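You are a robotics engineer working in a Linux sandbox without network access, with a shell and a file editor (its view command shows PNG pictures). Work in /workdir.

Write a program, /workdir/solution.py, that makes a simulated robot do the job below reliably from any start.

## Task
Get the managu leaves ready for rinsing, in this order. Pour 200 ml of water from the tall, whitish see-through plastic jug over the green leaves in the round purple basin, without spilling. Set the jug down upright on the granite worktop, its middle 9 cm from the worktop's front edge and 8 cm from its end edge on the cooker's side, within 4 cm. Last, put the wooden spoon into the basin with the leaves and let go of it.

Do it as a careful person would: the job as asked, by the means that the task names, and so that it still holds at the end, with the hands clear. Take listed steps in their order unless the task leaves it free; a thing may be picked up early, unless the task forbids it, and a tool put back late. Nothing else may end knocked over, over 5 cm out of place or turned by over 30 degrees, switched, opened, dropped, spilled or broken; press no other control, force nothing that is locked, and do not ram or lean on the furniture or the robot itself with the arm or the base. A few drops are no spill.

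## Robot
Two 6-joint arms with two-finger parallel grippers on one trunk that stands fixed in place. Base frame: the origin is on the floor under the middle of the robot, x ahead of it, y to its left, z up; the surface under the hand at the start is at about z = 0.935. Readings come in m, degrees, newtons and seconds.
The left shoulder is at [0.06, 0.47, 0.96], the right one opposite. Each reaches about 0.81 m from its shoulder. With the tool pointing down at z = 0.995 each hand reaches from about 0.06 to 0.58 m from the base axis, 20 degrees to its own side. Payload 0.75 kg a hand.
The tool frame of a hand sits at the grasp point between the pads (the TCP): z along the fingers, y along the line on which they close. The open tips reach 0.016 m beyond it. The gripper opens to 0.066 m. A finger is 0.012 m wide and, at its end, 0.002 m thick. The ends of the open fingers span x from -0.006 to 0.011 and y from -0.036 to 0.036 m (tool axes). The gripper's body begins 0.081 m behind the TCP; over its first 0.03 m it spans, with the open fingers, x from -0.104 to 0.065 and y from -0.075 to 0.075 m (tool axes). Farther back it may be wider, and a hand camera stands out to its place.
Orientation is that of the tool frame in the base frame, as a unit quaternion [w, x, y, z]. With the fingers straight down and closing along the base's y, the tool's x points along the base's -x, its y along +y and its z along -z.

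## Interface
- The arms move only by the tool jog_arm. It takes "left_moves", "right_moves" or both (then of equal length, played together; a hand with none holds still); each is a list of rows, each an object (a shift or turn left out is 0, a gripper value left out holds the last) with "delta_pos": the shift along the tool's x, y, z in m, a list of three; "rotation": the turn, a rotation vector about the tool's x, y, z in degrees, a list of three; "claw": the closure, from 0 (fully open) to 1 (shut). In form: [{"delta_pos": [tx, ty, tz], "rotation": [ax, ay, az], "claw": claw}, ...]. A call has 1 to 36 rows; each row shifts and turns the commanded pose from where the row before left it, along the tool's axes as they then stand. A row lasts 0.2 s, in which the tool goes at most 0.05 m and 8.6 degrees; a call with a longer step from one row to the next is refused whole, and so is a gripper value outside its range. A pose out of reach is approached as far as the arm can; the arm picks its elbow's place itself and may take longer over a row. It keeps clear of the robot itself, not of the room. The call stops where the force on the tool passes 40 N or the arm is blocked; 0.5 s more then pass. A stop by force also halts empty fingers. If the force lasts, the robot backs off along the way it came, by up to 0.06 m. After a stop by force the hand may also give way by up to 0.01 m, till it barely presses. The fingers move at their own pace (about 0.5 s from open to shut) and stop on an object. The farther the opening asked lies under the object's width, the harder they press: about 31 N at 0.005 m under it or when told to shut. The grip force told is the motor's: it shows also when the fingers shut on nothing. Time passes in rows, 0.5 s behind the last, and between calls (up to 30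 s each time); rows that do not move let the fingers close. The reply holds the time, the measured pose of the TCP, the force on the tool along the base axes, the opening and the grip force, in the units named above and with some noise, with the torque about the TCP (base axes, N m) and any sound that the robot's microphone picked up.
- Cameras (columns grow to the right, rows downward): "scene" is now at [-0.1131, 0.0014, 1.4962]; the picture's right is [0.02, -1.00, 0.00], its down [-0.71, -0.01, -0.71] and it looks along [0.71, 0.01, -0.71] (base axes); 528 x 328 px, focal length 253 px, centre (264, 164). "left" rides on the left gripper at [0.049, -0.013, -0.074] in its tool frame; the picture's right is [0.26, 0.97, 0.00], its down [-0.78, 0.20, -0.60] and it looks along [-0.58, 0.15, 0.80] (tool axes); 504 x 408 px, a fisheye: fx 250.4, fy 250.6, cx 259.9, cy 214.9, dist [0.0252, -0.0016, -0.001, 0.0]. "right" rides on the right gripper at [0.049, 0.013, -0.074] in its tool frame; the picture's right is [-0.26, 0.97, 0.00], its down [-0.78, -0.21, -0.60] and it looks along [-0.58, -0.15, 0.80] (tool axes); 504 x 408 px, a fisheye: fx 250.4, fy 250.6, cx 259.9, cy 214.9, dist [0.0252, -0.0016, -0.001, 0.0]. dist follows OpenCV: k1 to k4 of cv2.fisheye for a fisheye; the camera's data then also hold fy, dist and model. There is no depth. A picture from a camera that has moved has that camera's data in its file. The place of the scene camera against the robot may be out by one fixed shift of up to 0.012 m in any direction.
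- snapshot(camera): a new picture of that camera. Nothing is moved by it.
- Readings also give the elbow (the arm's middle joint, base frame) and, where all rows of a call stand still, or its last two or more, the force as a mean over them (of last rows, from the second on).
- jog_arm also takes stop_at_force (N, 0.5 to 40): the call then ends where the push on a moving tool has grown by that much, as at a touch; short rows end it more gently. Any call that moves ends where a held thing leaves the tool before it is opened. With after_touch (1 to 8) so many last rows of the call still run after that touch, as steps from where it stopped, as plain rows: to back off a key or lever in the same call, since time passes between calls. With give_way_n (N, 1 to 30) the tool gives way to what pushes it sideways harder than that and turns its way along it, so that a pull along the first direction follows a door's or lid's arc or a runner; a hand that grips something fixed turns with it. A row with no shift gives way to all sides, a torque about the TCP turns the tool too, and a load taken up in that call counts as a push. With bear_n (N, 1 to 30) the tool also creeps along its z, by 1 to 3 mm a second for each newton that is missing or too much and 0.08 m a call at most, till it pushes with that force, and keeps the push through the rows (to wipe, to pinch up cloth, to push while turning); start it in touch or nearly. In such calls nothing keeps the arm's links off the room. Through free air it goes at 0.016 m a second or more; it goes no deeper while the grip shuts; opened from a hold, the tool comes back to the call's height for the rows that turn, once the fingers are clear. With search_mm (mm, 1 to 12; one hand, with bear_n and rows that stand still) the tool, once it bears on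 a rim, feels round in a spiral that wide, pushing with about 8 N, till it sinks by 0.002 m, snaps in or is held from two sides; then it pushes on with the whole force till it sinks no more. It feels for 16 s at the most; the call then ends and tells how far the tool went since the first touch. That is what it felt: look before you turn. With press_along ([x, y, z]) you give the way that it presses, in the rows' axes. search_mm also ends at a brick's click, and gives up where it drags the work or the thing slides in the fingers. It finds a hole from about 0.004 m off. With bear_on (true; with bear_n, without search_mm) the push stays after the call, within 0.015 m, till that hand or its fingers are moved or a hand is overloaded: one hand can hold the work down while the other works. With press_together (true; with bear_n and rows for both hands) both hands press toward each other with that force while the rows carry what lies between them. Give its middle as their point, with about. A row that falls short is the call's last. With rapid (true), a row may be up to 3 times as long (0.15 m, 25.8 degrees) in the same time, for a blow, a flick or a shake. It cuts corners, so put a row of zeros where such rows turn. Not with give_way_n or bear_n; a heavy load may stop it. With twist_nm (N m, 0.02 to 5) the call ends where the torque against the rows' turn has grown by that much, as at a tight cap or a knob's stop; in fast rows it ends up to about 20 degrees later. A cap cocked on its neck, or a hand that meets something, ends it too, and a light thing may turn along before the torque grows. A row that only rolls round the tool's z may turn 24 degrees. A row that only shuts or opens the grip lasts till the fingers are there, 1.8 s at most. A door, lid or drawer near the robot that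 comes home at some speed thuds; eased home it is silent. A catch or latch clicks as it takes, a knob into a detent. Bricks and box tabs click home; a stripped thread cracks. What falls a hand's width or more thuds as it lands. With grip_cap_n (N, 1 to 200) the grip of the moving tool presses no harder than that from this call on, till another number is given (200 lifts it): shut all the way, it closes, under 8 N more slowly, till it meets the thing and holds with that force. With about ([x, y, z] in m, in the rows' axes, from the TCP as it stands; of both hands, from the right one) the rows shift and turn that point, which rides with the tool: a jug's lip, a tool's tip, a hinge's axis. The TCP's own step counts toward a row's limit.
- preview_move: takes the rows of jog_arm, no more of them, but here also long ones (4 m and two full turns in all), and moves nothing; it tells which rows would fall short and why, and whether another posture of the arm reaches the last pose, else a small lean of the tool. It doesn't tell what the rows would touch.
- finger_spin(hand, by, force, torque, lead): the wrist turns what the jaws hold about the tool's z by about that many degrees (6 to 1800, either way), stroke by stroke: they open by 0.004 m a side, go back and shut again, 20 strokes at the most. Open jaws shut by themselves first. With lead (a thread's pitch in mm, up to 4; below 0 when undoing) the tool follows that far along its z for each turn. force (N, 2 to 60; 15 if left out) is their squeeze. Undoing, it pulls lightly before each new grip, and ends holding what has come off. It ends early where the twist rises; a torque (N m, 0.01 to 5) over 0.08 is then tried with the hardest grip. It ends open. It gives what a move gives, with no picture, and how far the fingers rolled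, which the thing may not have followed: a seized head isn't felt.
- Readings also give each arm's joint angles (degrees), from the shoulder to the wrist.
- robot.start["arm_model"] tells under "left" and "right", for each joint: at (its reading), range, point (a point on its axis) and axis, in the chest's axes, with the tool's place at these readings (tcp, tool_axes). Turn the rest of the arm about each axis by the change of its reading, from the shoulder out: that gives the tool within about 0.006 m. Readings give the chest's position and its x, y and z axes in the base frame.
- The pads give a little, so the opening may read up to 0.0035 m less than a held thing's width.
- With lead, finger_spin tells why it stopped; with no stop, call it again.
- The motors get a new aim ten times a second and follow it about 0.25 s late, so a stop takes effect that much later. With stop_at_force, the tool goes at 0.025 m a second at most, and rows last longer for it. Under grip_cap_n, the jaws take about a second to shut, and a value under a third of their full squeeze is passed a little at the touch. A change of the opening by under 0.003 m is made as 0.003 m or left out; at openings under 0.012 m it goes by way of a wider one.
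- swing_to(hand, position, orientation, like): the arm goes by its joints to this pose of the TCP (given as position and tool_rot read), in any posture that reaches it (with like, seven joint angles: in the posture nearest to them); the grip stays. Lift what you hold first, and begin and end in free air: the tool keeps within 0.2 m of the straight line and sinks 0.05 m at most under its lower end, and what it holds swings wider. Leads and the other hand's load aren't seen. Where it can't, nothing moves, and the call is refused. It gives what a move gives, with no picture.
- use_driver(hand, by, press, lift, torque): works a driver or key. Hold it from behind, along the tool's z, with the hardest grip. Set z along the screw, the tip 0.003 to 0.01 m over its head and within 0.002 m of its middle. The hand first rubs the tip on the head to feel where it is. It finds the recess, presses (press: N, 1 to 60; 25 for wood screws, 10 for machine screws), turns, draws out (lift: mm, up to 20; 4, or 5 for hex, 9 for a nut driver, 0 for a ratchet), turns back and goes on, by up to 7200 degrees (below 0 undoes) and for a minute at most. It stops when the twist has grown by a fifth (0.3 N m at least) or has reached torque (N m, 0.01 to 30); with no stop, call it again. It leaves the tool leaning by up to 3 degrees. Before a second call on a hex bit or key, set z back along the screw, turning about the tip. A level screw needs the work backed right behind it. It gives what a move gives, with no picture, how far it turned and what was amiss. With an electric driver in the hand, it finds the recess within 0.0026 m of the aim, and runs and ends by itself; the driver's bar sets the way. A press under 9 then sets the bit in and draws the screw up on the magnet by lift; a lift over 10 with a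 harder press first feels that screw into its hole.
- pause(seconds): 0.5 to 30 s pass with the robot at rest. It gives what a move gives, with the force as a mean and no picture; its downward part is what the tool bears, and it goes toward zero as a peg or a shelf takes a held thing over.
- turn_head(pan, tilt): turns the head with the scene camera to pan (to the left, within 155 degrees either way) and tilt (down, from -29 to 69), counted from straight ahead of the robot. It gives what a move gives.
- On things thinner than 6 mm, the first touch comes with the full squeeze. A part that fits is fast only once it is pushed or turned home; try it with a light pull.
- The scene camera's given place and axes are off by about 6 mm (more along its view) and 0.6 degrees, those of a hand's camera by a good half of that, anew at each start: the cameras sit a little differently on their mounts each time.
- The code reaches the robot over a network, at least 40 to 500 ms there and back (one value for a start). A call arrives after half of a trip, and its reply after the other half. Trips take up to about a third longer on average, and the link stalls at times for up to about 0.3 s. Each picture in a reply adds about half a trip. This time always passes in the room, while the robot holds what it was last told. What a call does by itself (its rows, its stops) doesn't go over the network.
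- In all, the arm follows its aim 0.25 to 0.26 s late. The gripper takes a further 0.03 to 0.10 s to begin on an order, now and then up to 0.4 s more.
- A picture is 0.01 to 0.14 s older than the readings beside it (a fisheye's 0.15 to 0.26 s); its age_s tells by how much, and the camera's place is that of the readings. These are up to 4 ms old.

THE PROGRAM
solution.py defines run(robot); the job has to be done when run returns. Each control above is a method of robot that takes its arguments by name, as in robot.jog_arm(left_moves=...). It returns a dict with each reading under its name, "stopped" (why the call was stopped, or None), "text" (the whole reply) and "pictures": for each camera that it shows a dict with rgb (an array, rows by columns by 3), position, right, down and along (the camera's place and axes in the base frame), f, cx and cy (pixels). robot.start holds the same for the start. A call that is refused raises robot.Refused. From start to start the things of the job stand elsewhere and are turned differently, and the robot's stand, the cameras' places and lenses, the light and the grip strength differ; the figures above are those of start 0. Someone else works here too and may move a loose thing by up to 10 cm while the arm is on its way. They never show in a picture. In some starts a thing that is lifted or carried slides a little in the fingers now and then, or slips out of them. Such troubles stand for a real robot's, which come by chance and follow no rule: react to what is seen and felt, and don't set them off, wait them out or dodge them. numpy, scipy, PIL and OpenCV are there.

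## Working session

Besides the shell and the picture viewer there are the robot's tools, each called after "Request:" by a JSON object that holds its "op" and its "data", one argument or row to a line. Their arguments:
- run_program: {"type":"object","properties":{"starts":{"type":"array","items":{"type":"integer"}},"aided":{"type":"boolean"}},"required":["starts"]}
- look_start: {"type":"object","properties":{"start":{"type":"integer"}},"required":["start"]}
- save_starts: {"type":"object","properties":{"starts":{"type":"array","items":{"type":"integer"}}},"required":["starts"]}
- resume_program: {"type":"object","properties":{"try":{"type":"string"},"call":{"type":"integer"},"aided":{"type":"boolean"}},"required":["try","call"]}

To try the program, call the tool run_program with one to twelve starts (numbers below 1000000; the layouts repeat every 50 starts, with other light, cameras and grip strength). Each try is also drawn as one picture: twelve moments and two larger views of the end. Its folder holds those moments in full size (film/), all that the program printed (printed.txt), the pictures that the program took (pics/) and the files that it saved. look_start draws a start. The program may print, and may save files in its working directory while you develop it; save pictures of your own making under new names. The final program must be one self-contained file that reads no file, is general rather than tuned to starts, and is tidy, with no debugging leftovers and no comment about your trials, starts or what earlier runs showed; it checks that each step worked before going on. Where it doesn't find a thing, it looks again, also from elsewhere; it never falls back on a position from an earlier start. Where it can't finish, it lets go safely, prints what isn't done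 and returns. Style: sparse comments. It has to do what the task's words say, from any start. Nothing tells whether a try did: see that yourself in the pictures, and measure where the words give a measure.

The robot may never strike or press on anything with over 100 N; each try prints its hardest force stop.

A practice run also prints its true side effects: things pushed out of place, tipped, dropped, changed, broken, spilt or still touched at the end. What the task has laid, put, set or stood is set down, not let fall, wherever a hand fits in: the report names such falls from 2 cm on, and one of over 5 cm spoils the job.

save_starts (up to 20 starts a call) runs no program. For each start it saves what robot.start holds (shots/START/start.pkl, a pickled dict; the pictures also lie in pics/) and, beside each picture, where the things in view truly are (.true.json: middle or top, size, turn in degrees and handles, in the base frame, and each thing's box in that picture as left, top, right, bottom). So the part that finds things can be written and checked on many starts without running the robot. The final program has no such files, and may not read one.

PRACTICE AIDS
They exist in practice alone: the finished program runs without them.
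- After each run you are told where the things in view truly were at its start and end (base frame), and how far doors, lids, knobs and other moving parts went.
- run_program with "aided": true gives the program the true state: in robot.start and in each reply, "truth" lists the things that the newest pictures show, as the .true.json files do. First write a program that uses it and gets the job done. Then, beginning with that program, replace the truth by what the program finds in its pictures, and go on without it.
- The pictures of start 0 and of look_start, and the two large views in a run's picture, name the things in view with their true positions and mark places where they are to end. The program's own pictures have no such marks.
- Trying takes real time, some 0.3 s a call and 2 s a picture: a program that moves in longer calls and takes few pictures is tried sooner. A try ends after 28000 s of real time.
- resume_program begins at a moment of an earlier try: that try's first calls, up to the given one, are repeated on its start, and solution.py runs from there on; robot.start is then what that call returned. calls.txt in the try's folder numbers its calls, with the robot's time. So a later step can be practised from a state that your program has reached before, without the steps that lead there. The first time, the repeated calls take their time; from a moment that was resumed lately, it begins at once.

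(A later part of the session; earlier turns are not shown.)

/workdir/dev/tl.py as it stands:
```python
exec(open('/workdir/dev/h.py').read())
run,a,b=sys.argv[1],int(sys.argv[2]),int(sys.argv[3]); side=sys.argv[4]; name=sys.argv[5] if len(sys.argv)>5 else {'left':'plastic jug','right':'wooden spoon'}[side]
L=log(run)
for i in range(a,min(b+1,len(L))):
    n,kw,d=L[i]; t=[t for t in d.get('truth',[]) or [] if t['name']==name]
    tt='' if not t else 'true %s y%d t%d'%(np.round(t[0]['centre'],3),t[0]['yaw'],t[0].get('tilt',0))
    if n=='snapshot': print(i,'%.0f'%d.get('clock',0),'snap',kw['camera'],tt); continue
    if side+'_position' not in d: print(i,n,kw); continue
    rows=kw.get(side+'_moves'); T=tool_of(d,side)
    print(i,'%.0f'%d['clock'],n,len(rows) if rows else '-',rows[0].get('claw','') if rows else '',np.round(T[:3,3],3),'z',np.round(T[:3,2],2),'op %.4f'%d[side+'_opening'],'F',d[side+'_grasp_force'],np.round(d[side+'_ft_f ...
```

View /workdir/runs/031_start5/film.png

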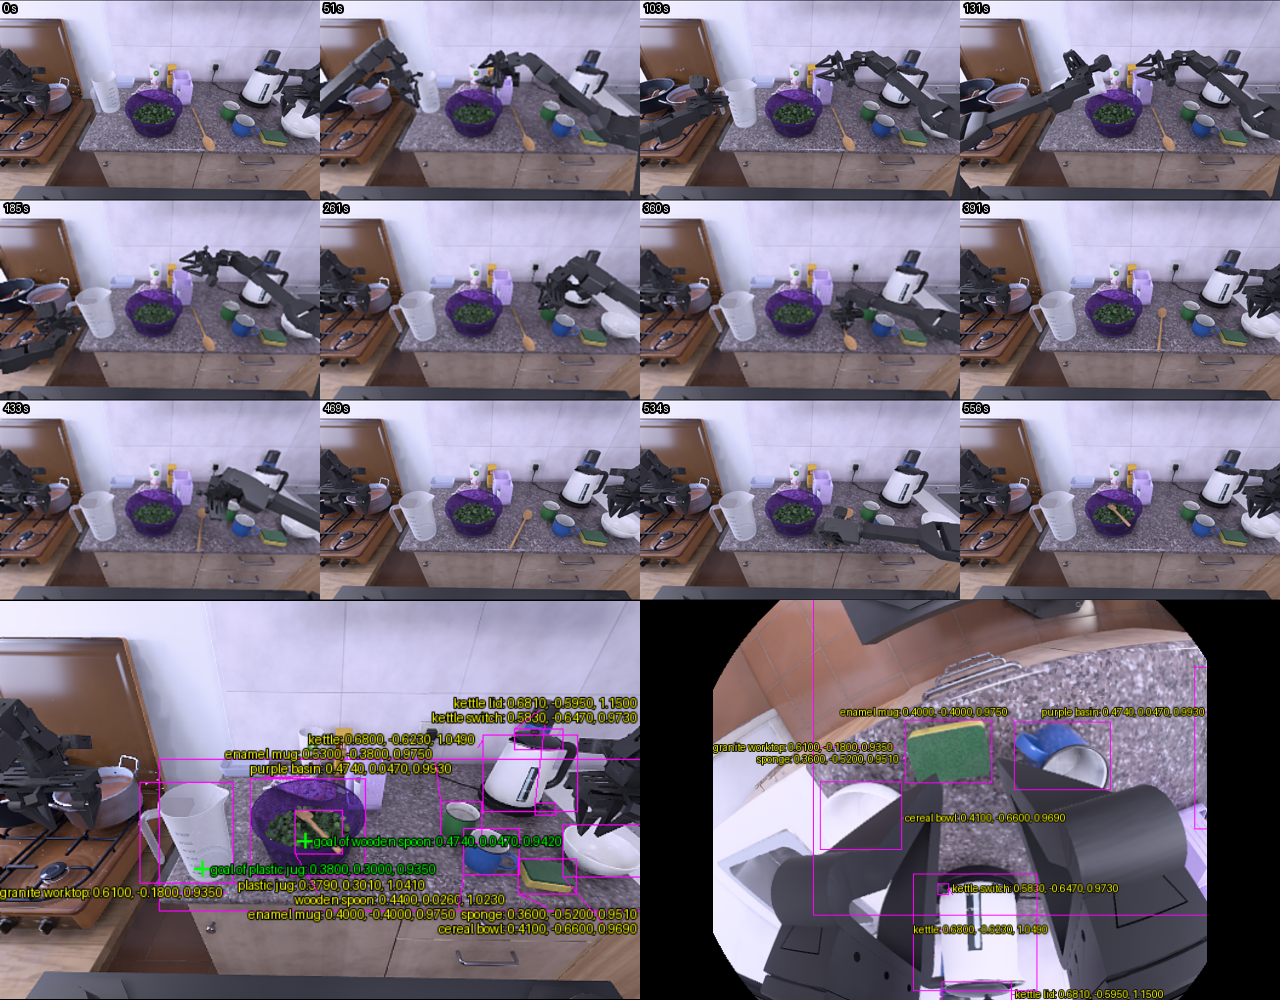

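```bash
cd /workdir && cat dev/slips.py | head -30; python3 dev/tl.py 031_start5 146 153 right "wooden spoon"; python3 dev/tl.py 031_start0 172 179 right "wooden spoon"
```

```text
exec(open('/workdir/dev/h.py').read())
for run in sys.argv[1:]:
    L=log(run); grab=None
    for i,(n,kw,d) in enumerate(L):
        if n!='jog_arm': continue
        for side,name in (('right','wooden spoon'),('left','plastic jug')):
            rows=kw.get(side+'_moves')
            if not rows: continue
            t=[t for t in d.get('truth',[]) or [] if t['name']==name]
            if rows[-1].get('claw')==1: grab=(i,d['clock'],np.array(d[side+'_position']),d[side+'_opening'],d[side+'_grasp_force'],t and t[0]['centre']); print(run,'grab',side,i,'op %.4f F %.0f'%grab[3:5])
            if d.get('stopped') and 'left the tool' in d['stopped']:
                t=[t for t in L[i+1][2].get('truth',[]) or [] if t['name']==name]
                print('   SLIP',i,'dt %.1f'%(d['clock']-grab[1]),'moved',(np.array(d[side+'_position'])-grab[2]).round(3),'lands',t and ((np.array(t[0]['centre'])-grab[5]).round(3),t[0]['yaw'],t[0]['tilt']))
    del L
146 0 snap right true [ 0.434 -0.196  0.943] y-173 t0
147 276 jog_arm 6  [ 0.426 -0.204  0.975] z [-0.04 -0.02 -1.  ] op 0.0320 F 0.1 [3. 2. 7.]   true [ 0.434 -0.196  0.943] y-173 t0
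148 0 snap right true [ 0.434 -0.196  0.943] y-173 t0
149 278 jog_arm 6  [ 0.424 -0.204  0.958] z [-0.04 -0.01 -1.  ] op 0.0320 F 0.0 [2. 1. 4.]   true [ 0.434 -0.196  0.943] y-173 t0
150 284 jog_arm 23  [ 0.424 -0.204  0.952] z [-0.03 -0.01 -1.  ] op 0.0102 F 21.1 [-1. -2.  7.]   true [ 0.434 -0.198  0.943] y-173 t3
151 286 jog_arm 6  [ 0.423 -0.203  0.969] z [-0.05 -0.02 -1.  ] op 0.0000 F 15.9 [-7. -5. -4.] stopped in row 6 (right hand): the held thing left the tool;  true [ 0.433 -0.196  0.943] y-173 t0
152 287 jog_arm 3 1.0 [ 0.423 -0.203  0.97 ] z [-0.05 -0.02 -1.  ] op 0.0000 F 15.7 [-6. -3. -3.]   true [ 0.433 -0.196  0.943] y-173 t0
153 289 jog_arm 3 0.6060606060606061 [ 0.423 -0.203  0.969] z [-0.05 -0.02 -1.  ] op 0.0260 F 0.1 [3. 3. 2.]   true [ 0.433 -0.196  0.943] y-173 t0
172 337 jog_arm 23  [ 0.512 -0.296  0.962] z [ 0.42 -0.47 -0.78] op 0.0104 F 30.9 [-1.  2.  8.]   true [ 0.531 -0.309  0.943] y-179 t13
173 338 jog_arm 5  [ 0.509 -0.299  0.968] z [ 0.39 -0.48 -0.79] op 0.0100 F 31.3 [-10.  -7.  -8.]   true [ 0.527 -0.311  0.948] y-179 t14
174 340 jog_arm 5  [ 0.511 -0.297  0.975] z [ 0.39 -0.48 -0.78] op 0.0100 F 31.0 [-1. -1. -8.]   true [ 0.53  -0.31   0.956] y-179 t13
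175 341 jog_arm 2  [ 0.512 -0.296  0.984] z [ 0.4  -0.47 -0.78] op 0.0100 F 30.8 [ 6.  4. -4.]   true [ 0.531 -0.309  0.964] y-179 t14
176 0 snap scene true [ 0.531 -0.308  0.965] y-179 t14
177 345 jog_arm 8  [ 0.45  -0.248  0.989] z [ 0.45 -0.47 -0.76] op 0.0000 F 24.3 [-0. -1. -2.] stopped in row 6 (right hand): the held thing left the tool;  true [ 0.508 -0.298  0.943] y-179 t13
178 346 jog_arm 3 1.0 [ 0.45  -0.248  0.989] z [ 0.45 -0.47 -0.76] op 0.0000 F 24.2 [ 0. -2. -1.]   true [ 0.508 -0.298  0.943] y-179 t13
179 348 jog_arm 3 0.6060606060606061 [ 0.45  -0.248  0.989] z [ 0.45 -0.47 -0.76] op 0.0259 F 0.2 [-0. -0. -1.]   true [ 0.508 -0.298  0.943] y-179 t13
```

Request:
{"op": "run_program", "data": {
  "starts": [6,10,11,12,13,15],
  "aided": true
}}

```text
start 6: the program ran to its end; ended at 380 s after 184 calls; force stops 0; side effects: none; picture: runs/032_start6/film.png
truly, at the start (base frame, m): plastic jug middle [0.55, 0.307, 1.041], turned -89.0 degrees; purple basin middle [0.474, 0.047, 0.993], turned -180.0 degrees; granite worktop top [0.61, -0.18, 0.935], turned -180.0 degrees; wooden spoon middle [0.571, -0.22, 0.943], turned -5.0 degrees; sponge middle [0.36, -0.52, 0.951]; enamel mug middle [0.4, -0.4, 0.975], turned -140.0 degrees; cereal bowl middle [0.41, -0.66, 0.969], turned -180.0 degrees; enamel mug middle [0.53, -0.38, 0.975], turned -60.0 degrees; kettle switch middle [0.583, -0.647, 0.973], turned to 0.0 degrees (shut 0.0, open 14.0); kettle lid middle [0.681, -0.595, 1.15], turned to -0.0 degrees (shut 0.0, open 82.0); kettle middle [0.68, -0.623, 1.049], turned -90.0 degrees
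truly, at the end (base frame, m): plastic jug middle [0.377, 0.312, 1.041], turned -80.0 degrees; purple basin middle [0.474, 0.047, 0.993], turned -180.0 degrees; granite worktop top [0.61, -0.18, 0.935], turned -180.0 degrees; wooden spoon middle [0.432, 0.016, 1.026], turned 36.0 degrees; sponge middle [0.36, -0.52, 0.951]; enamel mug middle [0.4, -0.4, 0.975], turned -140.0 degrees; cereal bowl middle [0.41, -0.66, 0.969], turned -180.0 degrees; enamel mug middle [0.53, -0.38, 0.975], turned -60.0 degrees; kettle switch middle [0.583, -0.647, 0.973], turned to 0.0 degrees (shut 0.0, open 14.0); kettle lid middle [0.681, -0.595, 1.15], turned to -0.0 degrees (shut 0.0, open 82.0); kettle middle [0.68, -0.623, 1.049], turned -90.0 degrees
truly, parts that move: kettle switch turns from 0 (shut) to 14 (open) degrees: 0 at the start, 0 to 0 on the way, 0 at the end; kettle lid turns from 0 (shut) to 82 (open) degrees: -0 at the start, -0 to -0 on the way, -0 at the end; top counter drawer slides from 0 (shut) to 400 (open) mm: 0 at the start, 0 to 0 on the way, 0 at the end; front right ring knob turns from 0 (shut) to 160 (open) degrees: 0 at the start, 0 to 0 on the way, 0 at the end; back right ring knob turns from 0 (shut) to 160 (open) degrees: 0 at the start, 0 to 0 on the way, 0 at the end
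[24 53] find_jug (0.5461 0.2874 0.9364 y-89.9 t0.1) need0 true(0.550 0.290 0.935 y-89 t0) water 316
[29 65] look_round corner [0.286 0.384] L [ 4. -1. -1.] R [ 0. -0. -1.  1.]
[104 193] tip_back full 314 poured 200 63.6:313 67.8:318 70.2:310 70.6:316 73.2:296 75.0:274 76.2:223 78.3:167 79.9:129 80.2:129 80.2:127 80.0:124 80.2:119 80.0:111
[124 229] find_jug (0.3758 0.2961 0.9372 y-82.2 t0.1) need0 true(0.380 0.296 0.935 y-80 t0) water None
[138 262] plan_spoon r (a-0.03 l40 r0 f0) None
Setback: the spoon is not where it was.
[160 319] plan_spoon r (a-0.05 l40 r0 f0) None
[181 378] lay_spoon b36 roll 0
[184 378] wood_in_basin 41.5 cm2
Done: about 200 ml poured, the jug at its place, the spoon in the basin.
[184 378] end cpu 78.168

start 10: the program ran to its end; ended at 379 s after 199 calls; force stops 0; side effects: none; picture: runs/032_start10/film.png
truly, at the start (base frame, m): plastic jug middle [0.434, 0.323, 1.041], turned 9.0 degrees; purple basin middle [0.365, -0.013, 0.993], turned -178.0 degrees; wooden spoon middle [0.4, -0.25, 0.943], turned 180.0 degrees; sponge middle [0.31, -0.52, 0.951]; enamel mug middle [0.35, -0.4, 0.975], turned -140.0 degrees; enamel mug middle [0.48, -0.38, 0.975], turned -60.0 degrees; cereal bowl middle [0.36, -0.66, 0.969], turned -180.0 degrees; kettle switch middle [0.533, -0.647, 0.973], turned to 0.0 degrees (shut 0.0, open 14.0); kettle lid middle [0.631, -0.595, 1.15], turned to -0.0 degrees (shut 0.0, open 82.0); kettle middle [0.63, -0.623, 1.049], turned -90.0 degrees; kettle base middle [0.63, -0.592, 0.946], turned -90.0 degrees; top counter drawer middle [0.487, -0.472, 0.765], slid to 0.0 (shut 0.0, open 0.4)
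truly, at the end (base frame, m): plastic jug middle [0.337, 0.305, 1.041], turned -69.0 degrees; purple basin middle [0.365, -0.013, 0.993], turned -178.0 degrees; wooden spoon middle [0.398, -0.018, 1.02], turned 157.0 degrees; sponge middle [0.31, -0.52, 0.951]; enamel mug middle [0.35, -0.4, 0.975], turned -140.0 degrees; enamel mug middle [0.48, -0.38, 0.975], turned -60.0 degrees; cereal bowl middle [0.36, -0.66, 0.969], turned -180.0 degrees; kettle switch middle [0.533, -0.647, 0.973], turned to 0.0 degrees (shut 0.0, open 14.0); kettle lid middle [0.631, -0.595, 1.15], turned to -0.0 degrees (shut 0.0, open 82.0); kettle middle [0.63, -0.623, 1.049], turned -90.0 degrees; kettle base middle [0.63, -0.592, 0.946], turned -90.0 degrees; top counter drawer middle [0.487, -0.472, 0.765], slid to 0.0 (shut 0.0, open 0.4)
truly, parts that move: kettle switch turns from 0 (shut) to 14 (open) degrees: 0 at the start, 0 to 0 on the way, 0 at the end; kettle lid turns from 0 (shut) to 82 (open) degrees: -0 at the start, -0 to -0 on the way, -0 at the end; top counter drawer slides from 0 (shut) to 400 (open) mm: 0 at the start, 0 to 0 on the way, 0 at the end; wall cupboard light button slides from 0 (shut) to 2 (open) mm: -0 at the start, -0 to -0 on the way, -0 at the end
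[24 50] find_jug (0.4515 0.3266 0.9413 y9.4 t0.2) need0 true(0.450 0.326 0.935 y9 t0) water 295
[27 56] look_round corner [0.252 0.382] L [-1.  1.  2.] R [ 0. -1.  1.  2.]
[29 56] plan_turn 0.88 (0.4620 0.3020 0.9600 y-40.6 t0.0)
[69 118] find_jug (0.4672 0.3110 0.9384 y-46.2 t0.3) need0 true(0.466 0.311 0.935 y-46 t0) water None
[141 233] tip_back full 300 poured 209 62.7:271 68.2:292 68.8:296 71.8:305 70.7:305 73.7:285 74.8:262 76.9:205 79.0:158 81.1:110 81.2:103 81.3:89 81.2:93
[161 271] find_jug (0.3428 0.2884 0.9395 y-69.1 t0.1) need0 true(0.343 0.290 0.935 y-69 t0) water 116
[175 307] plan_spoon r (a0.03 l10 r0 f0) None
[196 378] lay_spoon b156 roll -15
[199 378] wood_in_basin 45.0 cm2
Done: about 209 ml poured, the jug at its place, the spoon in the basin.
[199 378] end cpu 71.229

start 11: the program ran to its end; ended at 365 s after 181 calls; force stops 0; side effects: none; picture: runs/032_start11/film.png
truly, at the start (base frame, m): plastic jug middle [0.476, 0.254, 1.041], turned -72.0 degrees; purple basin middle [0.474, -0.003, 0.993], turned -180.0 degrees; granite worktop top [0.61, -0.23, 0.935], turned -180.0 degrees; wooden spoon middle [0.407, -0.244, 0.943], turned 176.0 degrees; enamel mug middle [0.4, -0.45, 0.975], turned -140.0 degrees; sponge middle [0.36, -0.57, 0.951]; enamel mug middle [0.53, -0.43, 0.975], turned -60.0 degrees; cereal bowl middle [0.41, -0.71, 0.969], turned -180.0 degrees; kettle switch middle [0.583, -0.697, 0.973], turned to 0.0 degrees (shut 0.0, open 14.0); kettle lid middle [0.681, -0.645, 1.15], turned to -0.0 degrees (shut 0.0, open 82.0); small burner cap middle [0.451, 0.738, 0.83], turned 180.0 degrees; kettle middle [0.68, -0.673, 1.049], turned -90.0 degrees; front right ring knob middle [0.317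, 0.69, 0.767], turned to 0.0 degrees (shut 0.0, open 160.0)
truly, at the end (base frame, m): plastic jug middle [0.384, 0.255, 1.041], turned -90.0 degrees; purple basin middle [0.474, -0.003, 0.993], turned -180.0 degrees; granite worktop top [0.61, -0.23, 0.935], turned -180.0 degrees; wooden spoon middle [0.448, 0.014, 1.022], turned -36.0 degrees; enamel mug middle [0.4, -0.45, 0.975], turned -140.0 degrees; sponge middle [0.36, -0.57, 0.951]; enamel mug middle [0.53, -0.43, 0.975], turned -60.0 degrees; cereal bowl middle [0.41, -0.71, 0.969], turned -180.0 degrees; kettle switch middle [0.583, -0.697, 0.973], turned to 0.0 degrees (shut 0.0, open 14.0); kettle lid middle [0.681, -0.645, 1.15], turned to -0.0 degrees (shut 0.0, open 82.0); small burner cap middle [0.451, 0.738, 0.83], turned 180.0 degrees; front right ring knob middle [0.317, 0.69, 0.767], turned to 0.0 degrees (shut 0.0, open 160.0)
truly, parts that move: kettle switch turns from 0 (shut) to 14 (open) degrees: 0 at the start, 0 to 0 on the way, 0 at the end; kettle lid turns from 0 (shut) to 82 (open) degrees: -0 at the start, -0 to -0 on the way, -0 at the end; front right ring knob turns from 0 (shut) to 160 (open) degrees: 0 at the start, 0 to 0 on the way, 0 at the end; top counter drawer slides from 0 (shut) to 400 (open) mm: 0 at the start, 0 to 0 on the way, 0 at the end
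[24 49] find_jug (0.4906 0.2375 0.9328 y-70.8 t0.5) need0 true(0.481 0.238 0.935 y-72 t0) water 343
[27 54] look_round corner [0.302 0.332] L [-3. -1. -1.] R [-0. -2. -1.  5.]
[98 163] tip_back full 355 poured 198 64.8:354 67.6:350 68.0:351 70.0:366 70.9:357 73.0:315 74.7:260 76.6:206 76.1:180 77.4:176 77.5:155 78.4:159
[118 198] find_jug (0.3919 0.2374 0.9354 y-89.4 t0.1) need0 true(0.384 0.238 0.935 y-90 t0) water 170
[132 234] plan_spoon r (a-0.01 l20 r0 f0) None
Setback: the spoon is not where it was.
[154 297] plan_spoon r (a-0.03 l10 r14 f1) None
[178 363] lay_spoon b-36 roll 15
[181 364] wood_in_basin 46.3 cm2
Done: about 198 ml poured, the jug at its place, the spoon in the basin.
[181 364] end cpu 82.109

start 12: the program ran to its end; ended at 450 s after 230 calls; force stops 0; side effects: none; picture: runs/032_start12/film.png
truly, at the start (base frame, m): plastic jug middle [0.383, 0.349, 1.041], turned -89.0 degrees; purple basin middle [0.474, 0.097, 0.993], turned -180.0 degrees; granite worktop top [0.61, -0.13, 0.935], turned -180.0 degrees; wooden spoon middle [0.442, -0.152, 0.943], turned 167.0 degrees; sponge middle [0.36, -0.47, 0.951]; enamel mug middle [0.4, -0.35, 0.975], turned -140.0 degrees; cereal bowl middle [0.41, -0.61, 0.969], turned -180.0 degrees; enamel mug middle [0.53, -0.33, 0.975], turned -60.0 degrees; kettle switch middle [0.583, -0.597, 0.973], turned to 0.0 degrees (shut 0.0, open 14.0); kettle lid middle [0.681, -0.545, 1.15], turned to -0.0 degrees (shut 0.0, open 82.0); kettle middle [0.68, -0.573, 1.049], turned -90.0 degrees; kettle base middle [0.68, -0.542, 0.946], turned -90.0 degrees
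truly, at the end (base frame, m): plastic jug middle [0.379, 0.353, 1.041], turned -59.0 degrees; purple basin middle [0.474, 0.097, 0.993], turned 180.0 degrees; granite worktop top [0.61, -0.13, 0.935], turned -180.0 degrees; wooden spoon middle [0.442, 0.074, 1.023], turned 36.0 degrees; sponge middle [0.36, -0.47, 0.951]; enamel mug middle [0.4, -0.35, 0.975], turned -140.0 degrees; cereal bowl middle [0.41, -0.61, 0.969], turned -180.0 degrees; enamel mug middle [0.53, -0.33, 0.975], turned -60.0 degrees; kettle switch middle [0.583, -0.597, 0.973], turned to 0.0 degrees (shut 0.0, open 14.0); kettle lid middle [0.681, -0.545, 1.15], turned to -0.0 degrees (shut 0.0, open 82.0); kettle middle [0.68, -0.573, 1.049], turned -90.0 degrees; kettle base middle [0.68, -0.542, 0.946], turned -90.0 degrees
truly, parts that move: kettle switch turns from 0 (shut) to 14 (open) degrees: 0 at the start, 0 to 0 on the way, 0 at the end; kettle lid turns from 0 (shut) to 82 (open) degrees: -0 at the start, -0 to -0 on the way, -0 at the end; top counter drawer slides from 0 (shut) to 400 (open) mm: 0 at the start, 0 to 0 on the way, 0 at the end
[24 49] find_jug (0.3826 0.3310 0.9332 y-89.6 t0.5) need0 true(0.383 0.332 0.935 y-89 t0) water 395
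[27 55] look_round corner [0.288 0.432] L [ 1. -1. -3.] R [-0.  1. -1.  2.]
[29 55] plan_turn 0.87 (0.3826 0.3310 0.9600 y-59.6 t0.0)
[65 110] find_jug (0.3879 0.3335 0.9370 y-61.3 t0.1) need0 true(0.389 0.334 0.935 y-61 t0) water 389
[137 230] tip_back full 387 poured 197 64.9:385 68.5:395 69.2:392 67.8:377 69.7:383 69.8:378 71.9:338 72.9:312 74.5:275 76.4:215 76.4:214 77.2:193 77.2:188
[157 265] find_jug (0.3860 0.3382 0.9377 y-60.2 t0.2) need0 true(0.388 0.339 0.935 y-59 t0) water None
[171 299] plan_spoon r (a0.01 l0 r0 f1) (0.4280 -0.1483 0.9410 y-30.0 t0.0)
[191 362] lay_spoon b-30 roll 0
[206 386] plan_spoon r (a-0.05 l50 r0 f1) None
[227 448] lay_spoon b36 roll 0
[230 449] wood_in_basin 40.7 cm2
Done: about 197 ml poured, the jug at its place, the spoon in the basin.
[230 449] end cpu 82.923

start 13: the program ran to its end; ended at 565 s after 235 calls; force stops 0; side effects: none; picture: runs/032_start13/film.png
truly, at the start (base frame, m): plastic jug middle [0.566, 0.319, 1.041], turned 176.0 degrees; purple basin middle [0.398, -0.014, 0.993], turned 97.0 degrees; granite worktop top [0.61, -0.18, 0.935], turned -180.0 degrees; wooden spoon middle [0.501, -0.268, 0.943], turned -1.0 degrees; sponge middle [0.36, -0.52, 0.951]; enamel mug middle [0.4, -0.4, 0.975], turned -140.0 degrees; cereal bowl middle [0.41, -0.66, 0.969], turned -180.0 degrees; enamel mug middle [0.53, -0.38, 0.975], turned -60.0 degrees; kettle switch middle [0.583, -0.647, 0.973], turned to 0.0 degrees (shut 0.0, open 14.0); kettle lid middle [0.681, -0.595, 1.15], turned to -0.0 degrees (shut 0.0, open 82.0); kettle middle [0.68, -0.623, 1.049], turned -90.0 degrees
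truly, at the end (base frame, m): plastic jug middle [0.379, 0.303, 1.041], turned -66.0 degrees; purple basin middle [0.398, -0.014, 0.993], turned 97.0 degrees; granite worktop top [0.61, -0.18, 0.935], turned -180.0 degrees; wooden spoon middle [0.364, 0.026, 1.027], turned -47.0 degrees; sponge middle [0.36, -0.52, 0.951]; enamel mug middle [0.4, -0.4, 0.975], turned -140.0 degrees; cereal bowl middle [0.41, -0.66, 0.969], turned -180.0 degrees; enamel mug middle [0.53, -0.38, 0.975], turned -60.0 degrees; kettle switch middle [0.583, -0.647, 0.973], turned to 0.0 degrees (shut 0.0, open 14.0); kettle lid middle [0.681, -0.595, 1.15], turned to -0.0 degrees (shut 0.0, open 82.0); kettle middle [0.68, -0.623, 1.049], turned -90.0 degrees
truly, parts that move: kettle switch turns from 0 (shut) to 14 (open) degrees: 0 at the start, 0 to 0 on the way, 0 at the end; kettle lid turns from 0 (shut) to 82 (open) degrees: -0 at the start, -0 to -0 on the way, -0 at the end; top counter drawer slides from 0 (shut) to 400 (open) mm: 0 at the start, 0 to 0 on the way, 0 at the end; wall cupboard light button slides from 0 (shut) to 2 (open) mm: -0 at the start, -0 to -0 on the way, -0 at the end
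[32 84] find_jug (0.5475 0.3191 0.9376 y175.7 t0.2) need0 true(0.549 0.320 0.935 y176 t0) water 312
[33 84] see_standing align [15. -1.]
[35 94] look_round corner [0.292 0.382] L [0. 0. 0.] R [ 1. -3. -2. -2.]
[37 94] plan_turn 0.91 (0.5020 0.3020 0.9600 y-174.3 t0.0)
[75 171] find_jug (0.5051 0.3097 0.9381 y-169.4 t0.0) need0 true(0.507 0.311 0.935 y-169 t0) water 308
[103 215] plan_carry 1.00 top 0.03 roll 12
[154 331] tip_back full 299 poured 201 64.1:310 70.0:295 70.2:297 71.2:296 72.5:302 74.5:285 76.8:232 78.3:188 79.9:149 81.3:107 81.2:106 81.3:104 81.3:102 81.3:101 81.7:95
[174 378] find_jug (0.3850 0.2859 0.9380 y-66.6 t0.0) need0 true(0.386 0.288 0.935 y-66 t0) water None
[189 423] plan_spoon r (a0.03 l10 r-14 f0) None
Setback: the spoon is not where it was.
[211 494] plan_spoon r (a0.03 l10 r14 f0) None
[232 562] lay_spoon b-48 roll 0
[235 563] wood_in_basin 32.1 cm2
Done: about 201 ml poured, the jug at its place, the spoon in the basin.
[235 563] end cpu 114.044

start 15: the program ran to its end; ended at 401 s after 188 calls; force stops 0; side effects: none; picture: runs/032_start15/film.png
truly, at the start (base frame, m): plastic jug middle [0.447, 0.306, 1.041], turned 0.0 degrees; purple basin middle [0.455, 0.052, 0.993], turned -177.0 degrees; granite worktop top [0.61, -0.18, 0.935], turned -180.0 degrees; wooden spoon middle [0.488, -0.245, 0.943], turned 5.0 degrees; sponge middle [0.36, -0.52, 0.951]; enamel mug middle [0.4, -0.4, 0.975], turned -140.0 degrees; cereal bowl middle [0.41, -0.66, 0.969], turned -180.0 degrees; enamel mug middle [0.53, -0.38, 0.975], turned -60.0 degrees; kettle switch middle [0.583, -0.647, 0.973], turned to 0.0 degrees (shut 0.0, open 14.0); kettle lid middle [0.681, -0.595, 1.15], turned to -0.0 degrees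 (shut 0.0, open 82.0); kettle middle [0.68, -0.623, 1.049], turned -90.0 degrees
truly, at the end (base frame, m): plastic jug middle [0.38, 0.306, 1.041], turned -55.0 degrees; purple basin middle [0.455, 0.052, 0.993], turned -177.0 degrees; granite worktop top [0.61, -0.18, 0.935], turned -180.0 degrees; wooden spoon middle [0.416, 0.006, 1.028], turned 48.0 degrees; sponge middle [0.36, -0.52, 0.951]; enamel mug middle [0.4, -0.4, 0.975], turned -140.0 degrees; cereal bowl middle [0.41, -0.66, 0.969], turned -180.0 degrees; enamel mug middle [0.53, -0.38, 0.975], turned -60.0 degrees; kettle switch middle [0.583, -0.647, 0.973], turned to 0.0 degrees (shut 0.0, open 14.0); kettle lid middle [0.681, -0.595, 1.15], turned to -0.0 degrees (shut 0.0, open 82.0); kettle middle [0.68, -0.623, 1.049], turned -90.0 degrees
truly, parts that move: kettle switch turns from 0 (shut) to 14 (open) degrees: 0 at the start, 0 to 0 on the way, 0 at the end; kettle lid turns from 0 (shut) to 82 (open) degrees: -0 at the start, -0 to -0 on the way, -0 at the end; top counter drawer slides from 0 (shut) to 400 (open) mm: 0 at the start, 0 to 0 on the way, 0 at the end
[24 56] find_jug (0.4585 0.3083 0.9412 y-0.4 t0.3) need0 true(0.464 0.306 0.935 y0 t0) water 316
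[27 64] look_round corner [0.288 0.39 ] L [4. 3. 2.] R [ 0. -0. -1.  1.]
[29 64] plan_turn 0.86 (0.4585 0.3083 0.9600 y-40.4 t0.0)
[62 125] find_jug (0.4656 0.3171 0.9391 y-47.0 t0.2) need0 true(0.470 0.315 0.935 y-46 t0) water None
[129 256] tip_back full 309 poured 203 63.8:303 67.6:304 69.8:314 69.9:315 72.9:314 74.2:291 75.4:248 77.5:192 79.3:149 80.3:119 80.4:120 80.8:109 80.8:103
[149 297] find_jug (0.3833 0.2951 0.9403 y-56.6 t0.1) need0 true(0.390 0.292 0.935 y-55 t0) water 125
[163 334] plan_spoon r (a-0.03 l40 r0 f0) None
[185 399] lay_spoon b48 roll 0
[188 400] wood_in_basin 38.5 cm2
Done: about 203 ml poured, the jug at its place, the spoon in the basin.
[188 400] end cpu 58.558
```

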